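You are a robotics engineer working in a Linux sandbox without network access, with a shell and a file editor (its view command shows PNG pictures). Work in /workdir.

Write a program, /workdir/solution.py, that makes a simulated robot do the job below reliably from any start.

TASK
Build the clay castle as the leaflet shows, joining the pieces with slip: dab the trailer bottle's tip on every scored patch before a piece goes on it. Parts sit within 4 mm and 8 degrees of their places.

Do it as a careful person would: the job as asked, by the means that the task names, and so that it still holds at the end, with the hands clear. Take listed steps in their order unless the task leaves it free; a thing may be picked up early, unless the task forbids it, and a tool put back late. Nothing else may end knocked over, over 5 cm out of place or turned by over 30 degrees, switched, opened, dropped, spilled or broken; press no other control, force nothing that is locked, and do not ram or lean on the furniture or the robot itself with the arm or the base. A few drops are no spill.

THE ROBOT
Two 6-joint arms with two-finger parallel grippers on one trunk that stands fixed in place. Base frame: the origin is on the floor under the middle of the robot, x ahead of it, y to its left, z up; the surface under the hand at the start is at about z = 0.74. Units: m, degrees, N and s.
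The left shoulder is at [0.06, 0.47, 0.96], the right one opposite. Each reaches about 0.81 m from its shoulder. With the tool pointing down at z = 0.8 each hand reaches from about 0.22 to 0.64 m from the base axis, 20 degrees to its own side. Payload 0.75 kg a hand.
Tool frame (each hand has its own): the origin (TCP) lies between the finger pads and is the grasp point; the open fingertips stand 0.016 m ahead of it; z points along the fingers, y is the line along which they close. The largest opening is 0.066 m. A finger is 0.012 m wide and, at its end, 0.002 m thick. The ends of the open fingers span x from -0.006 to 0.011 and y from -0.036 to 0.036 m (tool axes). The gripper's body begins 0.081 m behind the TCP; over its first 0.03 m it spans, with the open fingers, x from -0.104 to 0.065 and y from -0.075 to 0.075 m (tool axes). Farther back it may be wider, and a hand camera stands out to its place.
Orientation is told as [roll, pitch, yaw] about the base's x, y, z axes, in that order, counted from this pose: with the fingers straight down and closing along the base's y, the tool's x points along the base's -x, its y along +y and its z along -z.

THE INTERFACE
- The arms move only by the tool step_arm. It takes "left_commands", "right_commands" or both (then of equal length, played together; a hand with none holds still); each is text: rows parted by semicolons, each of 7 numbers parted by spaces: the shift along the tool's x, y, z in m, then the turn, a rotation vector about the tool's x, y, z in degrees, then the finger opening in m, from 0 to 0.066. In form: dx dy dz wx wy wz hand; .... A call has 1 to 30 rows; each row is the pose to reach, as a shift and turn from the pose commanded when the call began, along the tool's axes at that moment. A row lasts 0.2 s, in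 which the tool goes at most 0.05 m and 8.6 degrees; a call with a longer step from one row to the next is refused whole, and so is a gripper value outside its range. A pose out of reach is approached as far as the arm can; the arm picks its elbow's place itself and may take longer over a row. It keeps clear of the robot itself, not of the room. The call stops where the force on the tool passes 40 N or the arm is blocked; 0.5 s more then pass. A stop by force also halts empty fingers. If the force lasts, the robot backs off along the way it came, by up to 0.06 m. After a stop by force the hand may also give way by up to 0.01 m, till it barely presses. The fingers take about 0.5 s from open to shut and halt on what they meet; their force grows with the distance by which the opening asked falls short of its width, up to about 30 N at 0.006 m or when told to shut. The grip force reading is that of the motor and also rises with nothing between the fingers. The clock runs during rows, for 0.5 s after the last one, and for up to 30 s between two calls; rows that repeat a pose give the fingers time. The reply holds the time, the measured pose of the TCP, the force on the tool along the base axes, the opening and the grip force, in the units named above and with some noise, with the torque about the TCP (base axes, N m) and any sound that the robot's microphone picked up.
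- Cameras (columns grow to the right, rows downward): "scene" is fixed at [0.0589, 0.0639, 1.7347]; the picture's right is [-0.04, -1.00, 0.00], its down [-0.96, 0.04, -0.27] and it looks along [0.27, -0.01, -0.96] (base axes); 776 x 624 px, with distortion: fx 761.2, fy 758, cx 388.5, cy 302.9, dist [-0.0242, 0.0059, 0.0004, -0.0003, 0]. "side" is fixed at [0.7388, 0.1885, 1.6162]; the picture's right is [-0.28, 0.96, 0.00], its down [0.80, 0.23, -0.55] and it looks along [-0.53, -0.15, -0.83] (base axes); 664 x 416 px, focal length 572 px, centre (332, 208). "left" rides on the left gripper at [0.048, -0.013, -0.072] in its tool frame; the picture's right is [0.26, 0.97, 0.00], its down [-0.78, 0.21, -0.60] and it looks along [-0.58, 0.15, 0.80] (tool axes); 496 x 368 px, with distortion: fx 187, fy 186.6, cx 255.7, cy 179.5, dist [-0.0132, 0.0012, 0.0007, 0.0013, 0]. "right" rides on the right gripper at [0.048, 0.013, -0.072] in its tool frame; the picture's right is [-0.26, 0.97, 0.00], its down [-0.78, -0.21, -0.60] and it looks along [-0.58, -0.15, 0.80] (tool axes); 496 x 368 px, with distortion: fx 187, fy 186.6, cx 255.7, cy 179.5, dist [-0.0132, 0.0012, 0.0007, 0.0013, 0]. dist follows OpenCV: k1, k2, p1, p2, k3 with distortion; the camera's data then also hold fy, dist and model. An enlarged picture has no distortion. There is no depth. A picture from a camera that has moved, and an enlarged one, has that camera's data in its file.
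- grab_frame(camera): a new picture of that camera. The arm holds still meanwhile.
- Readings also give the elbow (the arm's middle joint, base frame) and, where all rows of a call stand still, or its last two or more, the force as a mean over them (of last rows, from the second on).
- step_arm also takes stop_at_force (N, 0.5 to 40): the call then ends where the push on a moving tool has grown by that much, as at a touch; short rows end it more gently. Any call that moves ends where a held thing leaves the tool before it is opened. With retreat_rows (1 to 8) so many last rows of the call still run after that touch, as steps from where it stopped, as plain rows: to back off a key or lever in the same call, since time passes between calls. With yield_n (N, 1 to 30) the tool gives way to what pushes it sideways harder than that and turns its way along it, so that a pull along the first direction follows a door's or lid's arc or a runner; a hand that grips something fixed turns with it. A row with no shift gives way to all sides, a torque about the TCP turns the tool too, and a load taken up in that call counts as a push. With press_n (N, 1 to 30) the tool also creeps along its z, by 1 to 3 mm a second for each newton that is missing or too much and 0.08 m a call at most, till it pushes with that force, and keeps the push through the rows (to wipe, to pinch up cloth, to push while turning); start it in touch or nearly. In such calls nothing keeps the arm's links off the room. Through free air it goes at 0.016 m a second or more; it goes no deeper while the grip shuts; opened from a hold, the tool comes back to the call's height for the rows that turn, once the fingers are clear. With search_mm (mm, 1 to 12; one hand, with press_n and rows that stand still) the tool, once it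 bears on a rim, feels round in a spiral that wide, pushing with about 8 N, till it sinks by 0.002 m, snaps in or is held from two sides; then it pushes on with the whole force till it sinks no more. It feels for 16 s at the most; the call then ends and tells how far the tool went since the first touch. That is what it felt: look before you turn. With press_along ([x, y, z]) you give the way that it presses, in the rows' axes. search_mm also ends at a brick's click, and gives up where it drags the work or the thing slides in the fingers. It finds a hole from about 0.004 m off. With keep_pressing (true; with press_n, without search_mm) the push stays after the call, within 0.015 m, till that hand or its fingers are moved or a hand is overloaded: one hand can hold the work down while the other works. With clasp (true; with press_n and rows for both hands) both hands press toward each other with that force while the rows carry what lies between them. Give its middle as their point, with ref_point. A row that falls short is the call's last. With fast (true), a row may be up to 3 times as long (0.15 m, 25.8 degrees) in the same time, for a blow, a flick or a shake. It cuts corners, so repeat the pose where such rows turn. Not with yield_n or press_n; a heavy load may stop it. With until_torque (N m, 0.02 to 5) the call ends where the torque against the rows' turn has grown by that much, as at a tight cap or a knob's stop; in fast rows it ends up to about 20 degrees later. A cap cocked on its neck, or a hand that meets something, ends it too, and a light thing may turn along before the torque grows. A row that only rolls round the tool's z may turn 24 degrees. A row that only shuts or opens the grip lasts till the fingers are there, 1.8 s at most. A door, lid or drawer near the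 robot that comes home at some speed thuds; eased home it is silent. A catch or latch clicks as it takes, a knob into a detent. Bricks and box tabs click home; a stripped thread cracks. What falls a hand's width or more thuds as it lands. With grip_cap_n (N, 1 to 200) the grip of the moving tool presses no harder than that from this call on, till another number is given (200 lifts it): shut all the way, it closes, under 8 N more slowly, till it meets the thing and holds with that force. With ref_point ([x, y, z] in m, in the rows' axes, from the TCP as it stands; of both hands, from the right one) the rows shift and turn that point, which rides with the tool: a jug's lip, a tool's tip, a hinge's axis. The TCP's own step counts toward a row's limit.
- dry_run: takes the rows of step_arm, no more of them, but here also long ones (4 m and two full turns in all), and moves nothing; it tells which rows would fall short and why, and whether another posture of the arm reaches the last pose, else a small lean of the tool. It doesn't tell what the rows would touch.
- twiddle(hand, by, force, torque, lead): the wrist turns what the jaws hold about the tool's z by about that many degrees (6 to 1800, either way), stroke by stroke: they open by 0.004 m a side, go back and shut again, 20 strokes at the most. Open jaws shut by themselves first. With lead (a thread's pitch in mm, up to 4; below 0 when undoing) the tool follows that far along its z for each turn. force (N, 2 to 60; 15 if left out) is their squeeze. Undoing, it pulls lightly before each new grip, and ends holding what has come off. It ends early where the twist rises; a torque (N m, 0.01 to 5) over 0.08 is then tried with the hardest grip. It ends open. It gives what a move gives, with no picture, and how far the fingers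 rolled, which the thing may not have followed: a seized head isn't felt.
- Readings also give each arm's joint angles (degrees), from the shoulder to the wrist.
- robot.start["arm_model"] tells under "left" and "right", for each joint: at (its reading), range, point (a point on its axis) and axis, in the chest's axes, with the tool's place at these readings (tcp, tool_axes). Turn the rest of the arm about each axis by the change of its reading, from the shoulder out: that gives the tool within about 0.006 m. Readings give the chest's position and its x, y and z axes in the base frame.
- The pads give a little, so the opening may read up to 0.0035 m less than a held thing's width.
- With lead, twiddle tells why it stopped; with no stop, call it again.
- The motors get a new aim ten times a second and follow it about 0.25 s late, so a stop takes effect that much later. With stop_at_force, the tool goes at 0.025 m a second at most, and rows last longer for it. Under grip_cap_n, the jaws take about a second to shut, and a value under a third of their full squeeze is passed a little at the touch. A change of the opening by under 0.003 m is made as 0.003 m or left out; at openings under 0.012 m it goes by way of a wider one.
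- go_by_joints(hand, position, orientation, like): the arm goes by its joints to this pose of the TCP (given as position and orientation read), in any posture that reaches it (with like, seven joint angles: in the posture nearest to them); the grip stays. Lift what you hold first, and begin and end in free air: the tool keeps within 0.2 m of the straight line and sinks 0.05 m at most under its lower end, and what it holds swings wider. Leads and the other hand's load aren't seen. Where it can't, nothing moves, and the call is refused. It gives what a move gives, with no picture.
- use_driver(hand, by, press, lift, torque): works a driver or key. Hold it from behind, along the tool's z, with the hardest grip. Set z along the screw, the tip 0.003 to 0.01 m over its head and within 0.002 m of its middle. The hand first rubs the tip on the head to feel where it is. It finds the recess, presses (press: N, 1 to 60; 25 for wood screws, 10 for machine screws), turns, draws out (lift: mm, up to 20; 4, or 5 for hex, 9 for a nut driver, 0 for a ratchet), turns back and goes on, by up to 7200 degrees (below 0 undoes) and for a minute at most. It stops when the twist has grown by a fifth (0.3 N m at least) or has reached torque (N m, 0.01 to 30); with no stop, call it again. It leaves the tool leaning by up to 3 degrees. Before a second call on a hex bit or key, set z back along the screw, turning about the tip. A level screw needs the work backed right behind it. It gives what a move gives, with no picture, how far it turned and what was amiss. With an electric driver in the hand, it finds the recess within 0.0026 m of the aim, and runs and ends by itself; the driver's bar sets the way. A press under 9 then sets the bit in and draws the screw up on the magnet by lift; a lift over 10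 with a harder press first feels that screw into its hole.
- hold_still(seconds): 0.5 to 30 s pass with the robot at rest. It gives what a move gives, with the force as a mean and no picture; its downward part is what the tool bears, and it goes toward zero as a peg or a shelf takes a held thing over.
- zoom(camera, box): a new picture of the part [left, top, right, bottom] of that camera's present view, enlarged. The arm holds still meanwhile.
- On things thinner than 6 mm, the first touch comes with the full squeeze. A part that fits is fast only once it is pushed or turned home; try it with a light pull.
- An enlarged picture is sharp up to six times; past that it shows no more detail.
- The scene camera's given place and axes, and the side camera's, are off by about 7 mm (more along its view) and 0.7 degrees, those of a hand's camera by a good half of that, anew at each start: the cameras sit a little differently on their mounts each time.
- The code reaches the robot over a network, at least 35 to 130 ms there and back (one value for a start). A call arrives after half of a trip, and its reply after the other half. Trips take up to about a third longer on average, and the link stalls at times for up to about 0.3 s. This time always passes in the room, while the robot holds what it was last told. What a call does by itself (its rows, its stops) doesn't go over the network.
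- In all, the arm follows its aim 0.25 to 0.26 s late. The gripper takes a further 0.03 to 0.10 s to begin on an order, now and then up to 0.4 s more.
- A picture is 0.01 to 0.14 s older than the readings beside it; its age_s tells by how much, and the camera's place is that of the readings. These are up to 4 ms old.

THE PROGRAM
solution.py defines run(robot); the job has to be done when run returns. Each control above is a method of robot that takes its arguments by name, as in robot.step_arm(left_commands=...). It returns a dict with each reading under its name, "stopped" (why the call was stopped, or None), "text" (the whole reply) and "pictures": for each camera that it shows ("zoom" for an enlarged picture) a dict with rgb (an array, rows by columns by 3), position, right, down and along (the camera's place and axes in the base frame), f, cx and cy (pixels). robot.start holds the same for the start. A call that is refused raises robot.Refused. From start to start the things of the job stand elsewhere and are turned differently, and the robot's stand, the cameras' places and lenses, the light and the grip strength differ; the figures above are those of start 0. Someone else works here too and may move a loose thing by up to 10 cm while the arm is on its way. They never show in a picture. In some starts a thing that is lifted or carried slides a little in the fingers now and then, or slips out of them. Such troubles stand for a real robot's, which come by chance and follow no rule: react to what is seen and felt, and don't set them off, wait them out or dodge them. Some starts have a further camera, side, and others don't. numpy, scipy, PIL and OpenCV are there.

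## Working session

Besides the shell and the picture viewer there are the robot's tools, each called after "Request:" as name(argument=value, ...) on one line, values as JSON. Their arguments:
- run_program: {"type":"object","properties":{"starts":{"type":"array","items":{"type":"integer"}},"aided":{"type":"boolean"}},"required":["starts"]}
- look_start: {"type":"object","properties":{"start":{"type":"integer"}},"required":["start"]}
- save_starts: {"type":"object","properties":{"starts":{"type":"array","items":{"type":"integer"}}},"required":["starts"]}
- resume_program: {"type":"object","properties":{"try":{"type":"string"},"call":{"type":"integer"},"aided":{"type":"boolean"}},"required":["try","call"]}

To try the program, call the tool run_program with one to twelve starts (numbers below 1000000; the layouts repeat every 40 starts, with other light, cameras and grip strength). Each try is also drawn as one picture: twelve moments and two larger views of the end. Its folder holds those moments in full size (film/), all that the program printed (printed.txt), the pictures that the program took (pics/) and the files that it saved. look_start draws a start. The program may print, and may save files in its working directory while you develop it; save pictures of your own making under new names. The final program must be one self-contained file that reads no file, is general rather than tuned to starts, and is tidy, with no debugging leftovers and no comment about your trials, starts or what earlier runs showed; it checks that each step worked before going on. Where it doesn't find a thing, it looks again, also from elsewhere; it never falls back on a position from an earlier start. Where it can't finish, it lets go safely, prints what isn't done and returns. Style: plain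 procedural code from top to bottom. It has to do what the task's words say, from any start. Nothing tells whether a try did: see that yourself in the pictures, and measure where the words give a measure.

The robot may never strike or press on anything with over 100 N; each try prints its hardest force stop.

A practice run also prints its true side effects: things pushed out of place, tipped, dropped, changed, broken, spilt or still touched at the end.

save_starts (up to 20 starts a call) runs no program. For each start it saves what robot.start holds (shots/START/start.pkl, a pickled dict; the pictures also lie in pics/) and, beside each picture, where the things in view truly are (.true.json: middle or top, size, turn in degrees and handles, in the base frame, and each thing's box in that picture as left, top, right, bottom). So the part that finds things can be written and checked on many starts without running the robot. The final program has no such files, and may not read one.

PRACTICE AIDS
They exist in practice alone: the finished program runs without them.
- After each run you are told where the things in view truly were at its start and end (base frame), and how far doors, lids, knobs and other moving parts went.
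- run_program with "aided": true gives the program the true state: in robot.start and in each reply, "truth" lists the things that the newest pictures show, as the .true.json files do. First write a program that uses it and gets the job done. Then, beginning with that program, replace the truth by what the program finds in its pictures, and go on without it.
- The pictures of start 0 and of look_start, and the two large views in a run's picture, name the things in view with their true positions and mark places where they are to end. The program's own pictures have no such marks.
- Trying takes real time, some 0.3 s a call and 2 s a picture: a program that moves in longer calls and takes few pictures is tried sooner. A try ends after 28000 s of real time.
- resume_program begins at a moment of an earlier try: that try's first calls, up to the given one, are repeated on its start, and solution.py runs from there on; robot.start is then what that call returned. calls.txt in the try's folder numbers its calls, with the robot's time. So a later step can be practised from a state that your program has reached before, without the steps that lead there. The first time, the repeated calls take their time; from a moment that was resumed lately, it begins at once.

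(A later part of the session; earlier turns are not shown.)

View /tmp/a.png

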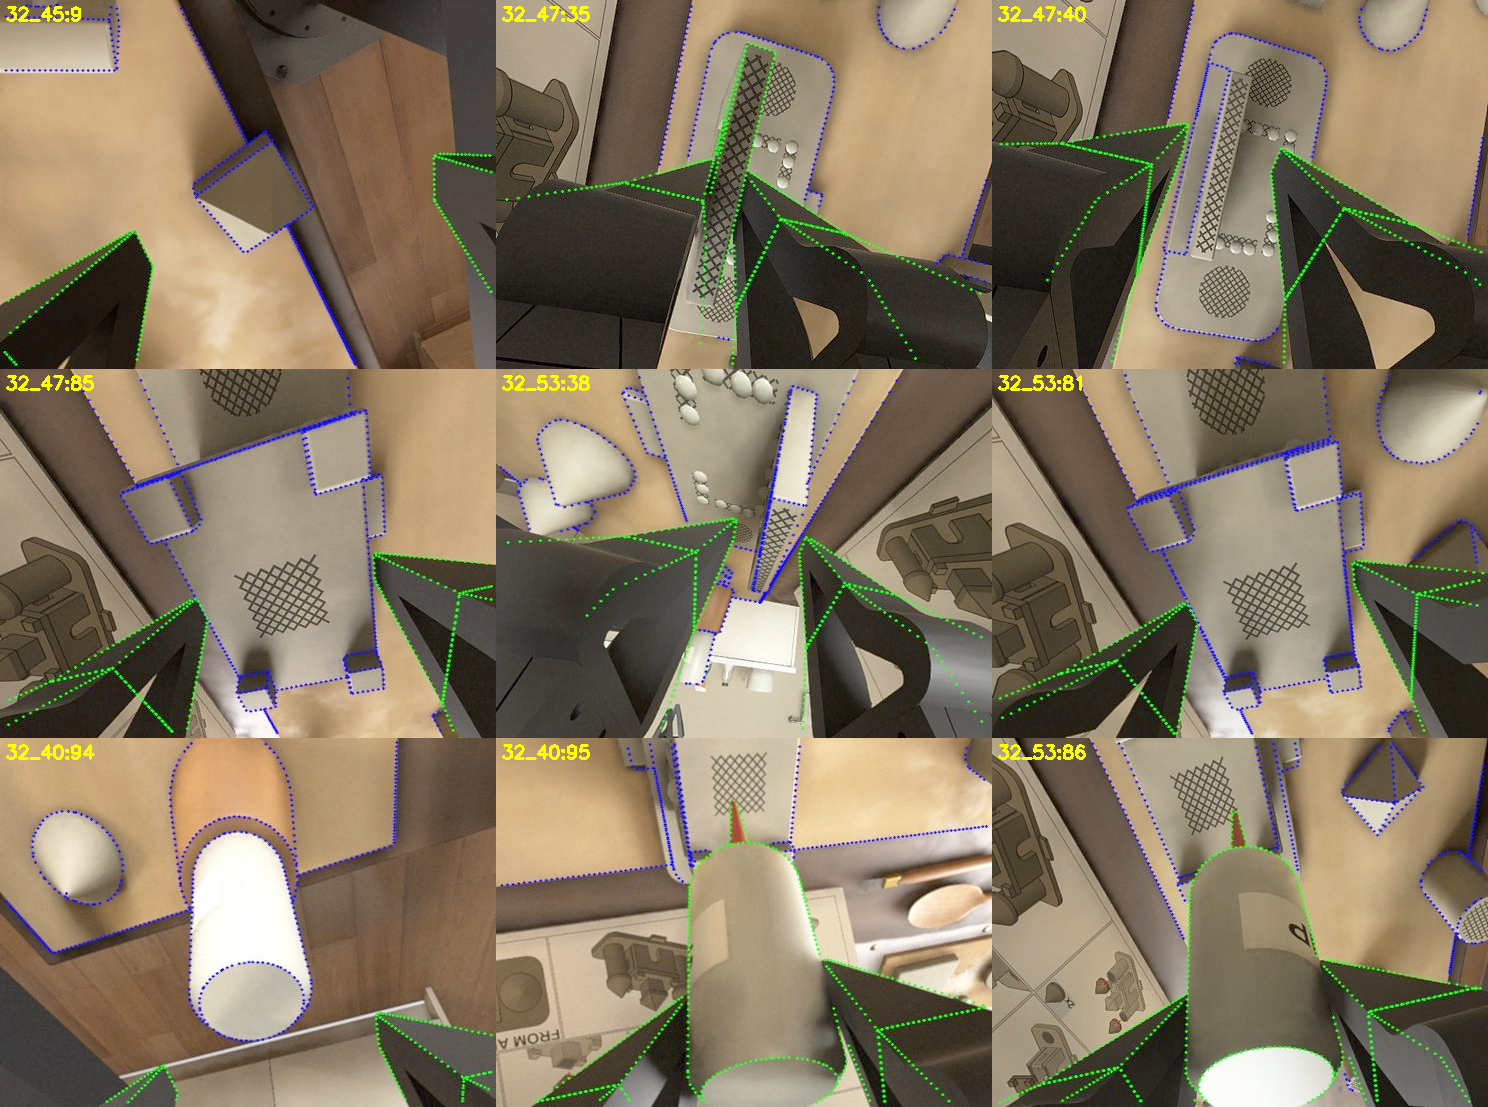

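```bash
cd /workdir && ls && wc -l dev/p*.py dev/z_debug.py && cat build.sh && cat dev/p1_shapes.py dev/p2_vision.py
```

```text
__pycache__
build.sh
dev
dev_bak_1
mont.py
pics
plans
runs
shots
show.py
solution.py
start0
truth_all.json
   245 dev/p1_shapes.py
   258 dev/p2_vision.py
   250 dev/p3_survey.py
   185 dev/p4_arm.py
    82 dev/p5_identify.py
   112 dev/p6_travel.py
   191 dev/p7_look.py
   175 dev/p8_locate.py
   201 dev/p9_route.py
   521 dev/pa_build.py
    16 dev/plans.py
   262 dev/z_debug.py
  2498 total
#!/bin/sh
# build.sh [dev part...] : concatenate the parts into solution.py
cd /workdir; cat dev/p[0-9a]_*.py "$@" > solution.py; python3 -m py_compile solution.py && wc -l solution.py
"""Build the clay castle: find the pieces, dab slip on every scored patch, set each piece on it.

Every thing is a known solid whose edges are fitted to the pictures. The scene camera lays out
the table; the hand cameras correct the soft arms and guide each grip, dab and placing.
"""
import itertools
from types import SimpleNamespace as Record

import cv2
import numpy as np
from scipy.spatial import ConvexHull
from scipy.spatial.transform import Rotation

cv2.setNumThreads(1)
RNG = np.random.default_rng(0)
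DEG = np.pi / 180
MM = 0.001
WORLD = Record()
UP = np.array([0.0, 0.0, 1.0])
TABLE_Z = 0.739
BOARD_Z = 0.748


class Trouble(Exception):
    """A step did not work as planned."""


# ---------------------------------------------------------------- poses

def pose(rotation=None, place=(0, 0, 0)):
    T = np.eye(4)
    if rotation is not None:
        T[:3, :3] = rotation
    T[:3, 3] = place
    return T


def inverse(T):
    return np.linalg.inv(T)


def apply(T, points):
    return np.asarray(points) @ T[:3, :3].T + T[:3, 3]


def shifted(T, shift):
    return pose(T[:3, :3], T[:3, 3] + shift)


def rot_x(a):
    return np.array([[1, 0, 0], [0, np.cos(a), -np.sin(a)], [0, np.sin(a), np.cos(a)]])


def rot_y(a):
    return np.array([[np.cos(a), 0, np.sin(a)], [0, 1, 0], [-np.sin(a), 0, np.cos(a)]])


def rot_z(a):
    return np.array([[np.cos(a), -np.sin(a), 0], [np.sin(a), np.cos(a), 0], [0, 0, 1]])


def rot_about(vector):
    return cv2.Rodrigues(np.asarray(vector, float))[0]


def rot_vector(R):
    return Rotation.from_matrix(R).as_rotvec()


def rot_between(a, b):
    """The smallest turn that takes direction a to direction b."""
    axis = np.cross(a, b)
    return rot_about(axis / max(np.linalg.norm(axis), 1e-12) * np.arctan2(np.linalg.norm(axis), a @ b))


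def twisted(T, twist, pivot):
    """T shifted by twist[:3] and turned by twist[3:] about the pivot."""
    R = rot_about(twist[3:])
    return pose(R @ T[:3, :3], R @ (T[:3, 3] - pivot) + pivot + twist[:3])


def twist_between(A, B):
    return np.r_[B[:3, 3] - A[:3, 3], rot_vector(B[:3, :3] @ A[:3, :3].T)]


def miss_of(T, goal):
    """How far a pose is from its goal: the distance and the angle."""
    twist = twist_between(goal, T)
    return np.linalg.norm(twist[:3]), np.linalg.norm(twist[3:])


def spread(shift_mm, turn_deg, axes=np.eye(3)):
    """Standard deviations of a twist along and about the given axes, as a 6 x 6 factor."""
    A = np.zeros((6, 6))
    A[:3, :3] = axes * (np.asarray(shift_mm) * MM)
    A[3:, 3:] = axes * (np.asarray(turn_deg) * DEG)
    return A


def tilt_of(T):
    return np.arccos(np.clip(T[2, 2], -1, 1))


# ---------------------------------------------------------------- solids (sizes in mm, origin under the middle)

def convex(points_mm):
    """A convex part: its corners, face planes, edges with the two faces that meet there, and dots along these."""
    V = np.asarray(points_mm, float) * MM
    hull = ConvexHull(V)
    equations = hull.equations
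    ends, faces = [], []
    for i, (triangle, neighbours) in enumerate(zip(hull.simplices, hull.neighbors)):
        for k, j in enumerate(neighbours):
            if j > i and equations[i, :3] @ equations[j, :3] < 0.9999:
                ends.append(V[np.delete(triangle, k)])
                faces.append(equations[[i, j]])
    faces = np.array(faces)
    planes = equations[np.unique(np.round(equations, 4) + 0.0, axis=0, return_index=True)[1]]
    middle = (V.min(0) + V.max(0)) / 2
    dots = [np.linspace(a, b, int(min(np.linalg.norm(b - a) / (7 * MM), 20)) + 2)[1:-1] for a, b in ends]
    return Record(corners=V, planes=planes, ends=np.array(ends), faces=faces, middle=middle, dots=np.vstack([V] + dots),
                  sharp=(faces[:, 0, :3] * faces[:, 1, :3]).sum(1) < 0.8,
                  radius=np.linalg.norm(V - middle, axis=1).max())


def block(xs, ys, zs):
    return convex(list(itertools.product(xs, ys, zs)))


def lathed(profile, sides=24):
    angles = np.arange(sides) * 2 * np.pi / sides
    return convex([(r * np.cos(a), r * np.sin(a), z) for r, z in profile for a in angles])


def arch(x, half, foot, top):
    """The outline (x, z) of a round-topped opening."""
    bow = [(x + half * np.cos(a), top - half + half * np.sin(a)) for a in np.linspace(0, np.pi, 7)]
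    return np.array([(x + half, foot)] + bow + [(x - half, foot)])


def solid(parts, openings=(), scored=(), turns=0):
    """openings pierce a wall; scored lists patches as (x, y, z, half x, half y); turns is the
    number of like positions in a full turn, 0 for a round thing."""
    ends, faces, sharp = [p.ends for p in parts], [p.faces for p in parts], [p.sharp for p in parts]
    for outline, side in itertools.product(openings, (-1, 1)):
        line = np.c_[outline[:, 0], np.full(len(outline), 4.8 * side), outline[:, 1]] * MM
        ends.append(np.stack([line, np.roll(line, 1, 0)], 1))
        faces.append(np.tile([0, side, 0, -4.8 * MM], (len(line), 2, 1)))
        sharp.append(np.ones(len(line), bool))
    corners = np.vstack([p.corners for p in parts])
    pierced = np.arange(sum(len(e) for e in ends)) >= sum(len(p.ends) for p in parts)
    middle = (corners.min(0) + corners.max(0)) / 2
    return Record(parts=parts, ends=np.vstack(ends), faces=np.vstack(faces), sharp=np.concatenate(sharp),
                  corners=corners, pierced=pierced, middle=middle,
                  middles=np.array([p.middle for p in parts]), radii=np.array([p.radius for p in parts]),
                  radius=np.linalg.norm(corners - middle, axis=1).max(),
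                  height=corners[:, 2].max(), openings=openings, turns=turns,
                  scored=np.array(scored, float).reshape(-1, 5) * MM)


def floor_plate():
    outline = [(sx * (79 + 15.6 * np.cos(a)), sy * (24.1 + 15.6 * np.sin(a)))
               for sx in (-1, 1) for sy in (-1, 1) for a in np.linspace(0, np.pi / 2, 5)]
    return convex([(x, y, z) for x, y in outline for z in (0, 9.2)])


def wall(half_length):
    return [block((-half_length, half_length), (-4.8, 4.8), (0, 54.8))]


def bottle(z):
    return [lathed([(16, z + 60), (19.2, z + 64.8), (19.2, z + 133.4), (16.1, z + 137.7)]),
            lathed([(10, z + 54), (10, z + 60)], 16), lathed([(1.5, z), (4.8, z + 54)], 12)]


def finger(side):
    def level(z, xs, ys):
        return [(x, side * y, z) for x in xs for y in ys]

    waist = level(-28, (-17.4, 16.6), (4, 20.9))
    return [convex(level(16, (-2.4, 7.7), (0, 1.45)) + waist),
            convex(waist + level(-55, (-32, 28), (5, 26)) + level(-81, (-32, 28), (5, 26)))]


SHAPES = {
    "floor": solid([floor_plate(), block((-14.6, 14.6), (-52.5, -39), (0, 5))], turns=1,
                   scored=[(0, 22, 10, 41, 4), (-37, 0, 10, 4, 14), (37, 0, 10, 4, 14), (-27.7, -22, 10, 13.5, 4),
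                           (27.7, -22, 10, 13.5, 4), (-68.3, 0, 10, 12, 12), (68.3, 0, 10, 12, 12)]),
    "window wall": solid(wall(41.7), [arch(-17, 6.4, 20, 41.8), arch(17, 6.4, 20, 41.8)], [(0, 0, 55, 39, 3.5)], 2),
    "gate wall": solid(wall(41.7), [arch(0, 12, 0, 36)], [(0, 0, 55, 39, 3.5)], 2),
    "short wall": solid(wall(15.7), [arch(0, 3.9, 19.5, 41.4)], turns=2),
    "roof": solid([block((-43.7, 43.7), (-28.8, 28.8), (0, 9.2))]
                  + [block((31 * sx, 43.4 * sx), (15.8 * sy, 28.4 * sy), (9.2, 18.3))
                     for sx in (-1, 1) for sy in (-1, 1)], scored=[(0, 0, 10, 12, 12)], turns=2),
    "turret": solid([block((-14.7, 14.7), (-14.7, 14.7), (0, 27.8))], scored=[(0, 0, 28, 12, 12)], turns=4),
    "spire": solid([convex([(r * sx, r * sy, z) for r, z in ((18, 0), (18, 10), (0.6, 34))
                            for sx in (-1, 1) for sy in (-1, 1)])], turns=4),
    "tower": solid([lathed([(17.9, 0), (17.9, 69.5)])], scored=[(0, 0, 70, 11, 11)]),
    "cone": solid([lathed([(22.1, 0), (22.1, 9.4), (1.2, 40.6)])]),
    "bottle": solid(bottle(0)),
    "bottle but its tip": solid(bottle(0)[:2] + [lathed([(2.2, 11), (4.8, 54)], 12)]),
    "stand": solid([lathed([(32.2, 0), (24.6, 76.2)])]),
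    "bottle in stand": solid([lathed([(32.2, 0), (24.6, 76.2)])] + bottle(12)[:1]),
    "leaflet": solid([convex([(x, y + d, z) for x in (-210, 210) for y, z in ((0, 0), (134, 265)) for d in (0, 4)])]),
    "platform": solid([block((-300, 180), (-800, 800), (600, 840))]),
    "table": solid([block((0, 1000), (-900, 900), (600, 739))]),
    "finger 1": solid(finger(1)),
    "finger -1": solid(finger(-1)),
    "palm": solid([block((-42, 42), (-80, 80), (-118, -76)), block((35, 73), (-33, 33), (-110, -64)),
                   block((-121, -30), (-29, 29), (-145, -88)), block((-40, 40), (-45, 45), (-250, -110))]),
    "board": solid([block((-330, 330), (-117.4, 117.4), (0, 8))], turns=2),
}


def body(kind, T):
    return Record(kind=kind, shape=SHAPES[kind], T=T, flat=True, known=False, lost=False, missed=False, sure=True,
                  variants=[])


def middle_of(thing):
    return apply(thing.T, thing.shape.middle)


def inner_points(shape, count):
    """Points strewn through a solid, short of its outline."""
    shares = RNG.dirichlet(np.full(len(shape.corners), 1.5 / len(shape.corners)), count)
    return shape.middle + 0.7 * (shares @ shape.corners - shape.middle)


def among(thing, things):
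    return any(thing is other for other in things)


def without(things, *left_out):
    return [t for t in things if not among(t, left_out)]


def likes_of(shape):
    """The turns about its own axis that leave a thing looking the same."""
    count = shape.turns or 24
    return np.array([pose(rot_z(2 * np.pi * k / count)) for k in range(count)])


PLATFORM = body("platform", np.eye(4))
TABLE = body("table", np.eye(4))


# ---------------------------------------------------------------- pictures

def make_view(rgb, T, f, cx, cy):
    """An undistorted picture with its camera (T: right, down, along, place) and what rides with that camera."""
    return Record(rgb=rgb, T=T, f=f, centre=np.array([cx, cy]), size=np.array(rgb.shape[1::-1]),
                  channels=None, maps={}, riders=[])


def view_of(picture):
    rgb = picture["rgb"]
    f, cx, cy = picture["f"], picture["cx"], picture["cy"]
    if picture.get("dist") is not None:
        lens = np.array([[f, 0, cx], [0, picture.get("fy", f), cy], [0, 0, 1]])
        ideal = np.array([[f, 0, cx], [0, f, cy], [0, 0, 1]])
        grid = cv2.initUndistortRectifyMap(lens, np.asarray(picture["dist"], float), None, ideal,
                                           rgb.shape[1::-1], cv2.CV_32FC1)
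        rgb = cv2.remap(rgb, *grid, cv2.INTER_CUBIC, borderMode=cv2.BORDER_REPLICATE)
    axes = Rotation.from_matrix(np.c_[picture["right"], picture["down"], picture["along"]]).as_matrix()
    return make_view(rgb, pose(axes, picture["position"]), f, cx - 0.5, cy - 0.5)


def project(view, points):
    local = (np.asarray(points) - view.T[:3, 3]) @ view.T[:3, :3]
    return view.f * local[..., :2] / np.maximum(local[..., 2:], 1e-3) + view.centre


def onto_level(view, pixels, z):
    """Where the rays through these pixels meet the level z."""
    flat = (np.asarray(pixels, float) - view.centre) / view.f
    rays = np.concatenate([flat, np.ones_like(flat[..., :1])], -1) @ view.T[:3, :3].T
    return view.T[:3, 3] + rays * ((z - view.T[2, 3]) / rays[..., 2:])


def cropped(view, point, radius, pixel):
    """The part of a view within radius of a point, resampled to pixels of that size there."""
    depth = (point - view.T[:3, 3]) @ view.T[:3, 2]
    scale = depth / pixel / view.f
    half = int(radius / pixel)
    offset = half - scale * project(view, point)
    reach = int(half / scale) + 4
    x0, y0 = np.clip(project(view, point).astype(int) - reach, 0, view.size - 1)
    part = view.rgb[y0:y0 + 2 * reach, x0:x0 + 2 * reach]
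    if scale < 0.8:
        part = cv2.GaussianBlur(part, (0, 0), 0.35 / scale)
    warp = np.c_[np.eye(2) * scale, offset + scale * np.array([x0, y0])]
    rgb = cv2.warpAffine(part, warp, (2 * half, 2 * half), borderMode=cv2.BORDER_REPLICATE)
    return make_view(rgb, view.T, view.f * scale, *(view.centre * scale + offset))


def channels(view):
    """Brightness (thin dark score lines closed over) and two colour ratios, all logarithmic."""
    if view.channels is None:
        light = np.log(view.rgb.astype(np.float32) + 10)
        red, green, blue = light.transpose(2, 0, 1)
        bright = cv2.morphologyEx((red + green + blue) / 3, cv2.MORPH_CLOSE, np.ones((3, 3), np.uint8))
        view.channels = np.dstack([cv2.GaussianBlur(bright, (0, 0), 0.6),
                                   cv2.GaussianBlur(3.0 * (green - red), (0, 0), 0.9),
                                   cv2.GaussianBlur(1.5 * (blue - green), (0, 0), 0.9)])
    return view.channels


def clay_tint(colours, clay):
    """How well colours agree with that of the clay, lit or in the warm shade of the board (0 to 1)."""
    hue, blue = np.moveaxis((colours - clay)[..., 1:], -1, 0)
    return np.clip((0.2 - np.abs(hue - blue)) / 0.1, 0, 1) * np.clip((0.2 - blue) / 0.08, 0, 1)


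def edge_maps(view, blur):
    """For eight directions of the normal, how surely an edge passes near each pixel (0 to 1)."""
    if 0 not in view.maps:
        gx = cv2.Sobel(channels(view), -1, 1, 0, scale=1 / 8)
        gy = cv2.Sobel(channels(view), -1, 0, 1, scale=1 / 8)
        a, b, total = (cv2.GaussianBlur(m.sum(2), (0, 0), 0.8) for m in (gx * gx - gy * gy, 2 * gx * gy,
                                                                       gx * gx + gy * gy))
        noise = 0.03 ** 2 + cv2.GaussianBlur(total, (0, 0), 3.0)
        view.maps[0] = [np.maximum(a * np.float32(np.cos(t)) + b * np.float32(np.sin(t)) - 0.5 * total, 0)
                        * 2 / (total + 0.6 * noise) for t in np.arange(8) * np.pi / 4]
    if blur not in view.maps:
        disc = cv2.getStructuringElement(cv2.MORPH_ELLIPSE, (2 * int(blur / 2) + 1,) * 2)
        maps = np.array([cv2.GaussianBlur(cv2.dilate(m, disc), (0, 0), blur / 2) for m in view.maps[0]])
        maps[:, [0, -1]] = maps[:, :, [0, -1]] = 0.1
        view.maps[blur] = maps
    return view.maps[blur]


def look_up(maps, layer, x, y):
    height, width = maps.shape[1:]
    x = np.clip(x + 0.5, 0, width - 1).astype(np.int32)
    y = np.clip(y + 0.5, 0, height - 1).astype(np.int32)
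    return maps.ravel()[(layer * height + y) * width + x]


# ---------------------------------------------------------------- fitting solids to pictures

def hidden(eye, points, things, margin=-0.3 * MM):
    """Which points lie behind or in these things, grown by the margin."""
    result = np.zeros(len(points), bool)
    for thing in things:
        back = inverse(thing.T)
        start, local = apply(back, eye), apply(back, points)
        rays = local - start
        lengths = (rays * rays).sum(1)
        for part in thing.shape.parts:
            along = np.clip(rays @ (part.middle - start) / lengths, 0, 1)
            miss = start + along[:, None] * rays - part.middle
            near = np.flatnonzero((miss * miss).sum(1) < (part.radius + abs(margin)) ** 2)
            if len(near):
                at_eye = part.planes[:, :3] @ start + part.planes[:, 3] - margin
                slope = rays[near] @ part.planes[:, :3].T + 1e-12
                cut = -at_eye / slope
                enter = np.where(slope < 0, cut, 0).max(1)
                leave = np.where(slope > 0, cut, 1).min(1)
                result[near[np.maximum(enter, 0) < np.minimum(leave, 1)]] = True
    return result


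def edge_points(view, thing, step, others=(), screens=(), plain=False):
    """Points about step pixels apart on the thing's visible edges, with the edges' normals in the picture.

    plain leaves out the openings and takes nothing as hidden but what faces away."""
    shape, eye = thing.shape, view.T[:3, 3]
    facing = shape.faces @ np.r_[apply(inverse(thing.T), eye), 1] > 0
    drawn = (facing[:, 0] != facing[:, 1]) | (facing[:, 0] & shape.sharp)
    ends = apply(thing.T, shape.ends[drawn & ~(shape.pierced & (plain or not thing.known))])
    depth = np.maximum((ends.mean(1) - eye) @ view.T[:3, 2], 0.04)
    sight = ends.mean(1) - eye
    across = np.cross(ends[:, 1] - ends[:, 0], sight / np.linalg.norm(sight, axis=1)[:, None])
    run = np.r_[0, np.cumsum(np.minimum(np.linalg.norm(across, axis=1) * view.f / depth, 2000))]
    marks = np.arange(step / 2, run[-1], step)
    edge = np.searchsorted(run, marks) - 1
    tangents = ends[edge, 1] - ends[edge, 0]
    points = ends[edge, 0] + tangents * ((marks - run[edge]) / np.diff(run)[edge])[:, None]
    pixels = project(view, points)
    keep = ((pixels > 4) & (pixels < view.size - 5)).all(1) & ((points - eye) @ view.T[:3, 2] > 0.02)
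    if not plain:
        keep[keep] = ~hidden(eye, points[keep], [thing] + [t for t in others if t is not thing])
        keep[keep] = ~hidden(eye, points[keep], screens, 1.2 * MM)
    points, pixels = points[keep], pixels[keep]
    way = project(view, points + 1e-3 * tangents[keep]) - pixels
    normals = way[:, ::-1] * [1, -1] / np.maximum(np.linalg.norm(way, axis=1), 1e-12)[:, None]
    return points, pixels, normals


def direction_layer(normals):
    return np.round(np.arctan2(normals[:, 1], normals[:, 0]) * 8 / np.pi).astype(np.int32) % 8


def pixel_flow(view, points, pivot):
    """How the points' pixels move with a twist about the pivot (n x 2 x 6)."""
    local = (points - view.T[:3, 3]) @ view.T[:3, :3]
    rows = view.T[:3, :2].T - (local[:, :2] / local[:, 2:])[:, :, None] * view.T[:3, 2]
    rows *= (view.f / local[:, 2])[:, None, None]
    return np.concatenate([rows, np.cross((points - pivot)[:, None], rows)], 2)


def search(view, pixels, normals, flow):
    """Random search for the deviation (in standard deviations) that puts most points on edges."""
    flow = flow.astype(np.float32)
    layer = direction_layer(normals)
    gains, axes = np.linalg.eigh(np.einsum("nik,nil->kl", flow, flow) / len(flow))
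    gains = np.sqrt(np.maximum(gains, 1e-9))
    cells = np.prod(np.maximum(gains / 1.2, 1))
    trials = RNG.standard_normal((int(np.clip(60 * cells, 300, 5000)), flow.shape[2])) * 1.3
    trials[0] = 0
    for blur, jitter in ((4, 3.0), (4, 1.5), (2, 0.9), (2, 0.5), (1, 0)):
        if blur > 2 and gains.max() < 1.5:
            continue
        z = trials.astype(np.float32)
        score = look_up(edge_maps(view, blur), layer, pixels[:, 0] + z @ flow[:, 0].T,
                        pixels[:, 1] + z @ flow[:, 1].T).mean(1) - 0.004 * (z * z).sum(1)
        best = trials[np.argsort(-score)[:25]]
        steps = RNG.standard_normal((400, len(gains))) * np.minimum(jitter / gains, 0.6) @ axes.T
        trials = np.vstack([best, np.repeat(best, 16, 0) + steps])
    return best[0]


def nearest_edges(view, pixels, normals, reach):
    """For each point the offset along its normal to the likeliest edge, and how clear that edge is."""
    offsets = np.arange(-reach - 1.5, reach + 1.6, 0.5, dtype=np.float32)
    line = (pixels[:, None] + offsets[:, None] * normals[:, None]).astype(np.float32)
    side = (normals[:, None, ::-1] * [1.3, -1.3]).astype(np.float32)
    profile = sum(cv2.remap(channels(view), line + k * side, None, cv2.INTER_LINEAR,
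                            borderMode=cv2.BORDER_REPLICATE) for k in (-1, 0, 1)) / 3
    slope = np.linalg.norm(profile[:, 2:] - profile[:, :-2], axis=2)
    left, mid, right = slope[:, :-2], slope[:, 1:-1], slope[:, 2:]
    clear = mid ** 2 / (mid ** 2 + 0.035 ** 2) * ((mid >= left) & (mid > right))
    liking = clear * np.sqrt(mid / (slope.max(1, keepdims=True) + 1e-6))
    pick = np.arange(len(pixels)), (liking * np.exp(-0.5 * (offsets[2:-2] / (0.7 * reach)) ** 2)).argmax(1)
    bend = np.minimum(left[pick] - 2 * mid[pick] + right[pick], -1e-6)
    return offsets[2:-2][pick[1]] + np.clip(0.25 * (left[pick] - right[pick]) / bend, -0.3, 0.3), clear[pick]


def freedom(things, factor, pivot=None):
    """Things that may be off together by a twist with this spread; things=None stands for the camera."""
    return Record(things=things, factor=factor, z=np.zeros(factor.shape[1]),
                  pivot=middle_of(things[0]) if pivot is None else pivot, covariance=None)


def fit(view, things, freedoms, screens=(), others=(), step=4.0, wide=True):
    """Move the camera and things within their freedoms till the things' edges lie on the picture's.

    screens and others only hide. Each thing gets seen (number of visible edge points) and
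    match (the share of them that lie on an edge); each freedom gets its remaining covariance."""
    solids = list(things) + list(others)
    screens = list(screens) + without(view.riders, *things)
    movers = [[view] + view.riders if f.things is None else f.things for f in freedoms]
    origins = [[t.T for t in group] for group in movers]
    spans = np.cumsum([0] + [len(f.z) for f in freedoms])

    def place():
        for f, group, origin in zip(freedoms, movers, origins):
            for thing, T in zip(group, origin):
                thing.T = twisted(T, f.factor @ f.z, f.pivot)

    def gather(chosen):
        found = [edge_points(view, t, step, solids, screens) for t in chosen]
        owner = np.concatenate([np.full(len(p[0]), i) for i, p in enumerate(found)])
        return owner, *(np.vstack(a) for a in zip(*found))

    def flow_of(f, chosen, owner, points):
        moved = [f.things is None or among(t, f.things) for t in chosen]
        sign = -1.0 if f.things is None else 1.0
        return sign * np.array(moved)[owner, None, None] * (pixel_flow(view, points, f.pivot) @ f.factor)

    for f in freedoms if wide else ():
        chosen = things if f.things is None else f.things
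        owner, points, pixels, normals = gather(chosen)
        if len(points) >= 12:
            some = RNG.permutation(len(points))[:300]
            f.z = search(view, pixels[some], normals[some], flow_of(f, chosen, owner[some], points[some]))
            place()
    information = np.eye(spans[-1])
    for reach in (3.0, 2.5, 2.0, 1.5):
        owner, points, pixels, normals = gather(things)
        counts = np.bincount(owner, minlength=len(things))
        on_edge = np.zeros(len(points))
        if len(points) < 8:
            break
        offset, clear = nearest_edges(view, pixels, normals, reach)
        J = np.einsum("ni,nik->nk", normals, np.concatenate([flow_of(f, things, owner, points) for f in freedoms], 2))
        z, change = np.concatenate([f.z for f in freedoms]), np.zeros(spans[-1])
        trust = clear / 0.7 ** 2 / np.sqrt(1 + counts[owner] / 30)
        for _ in range(4):
            weight = trust / (1 + ((offset - J @ change) / (0.4 * reach)) ** 2) ** 2
            information = np.eye(len(z)) + J.T @ (J * weight[:, None])
            change = np.linalg.solve(information, J.T @ (weight * offset) - z)
        for f, a, b in zip(freedoms, spans, spans[1:]):
            f.z = (z + change)[a:b]
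        place()
        on_edge = (np.abs(offset - J @ change) < 1.0) * np.minimum(clear / 0.6, 1)
    covariance = np.linalg.inv(information)
    for f, a, b in zip(freedoms, spans, spans[1:]):
        f.covariance = f.factor @ covariance[a:b, a:b] @ f.factor.T
    for i, thing in enumerate(things):
        thing.seen, thing.match = counts[i], on_edge[owner == i].sum() / max(counts[i], 1)
    return on_edge.mean() if len(on_edge) else 0.0
```

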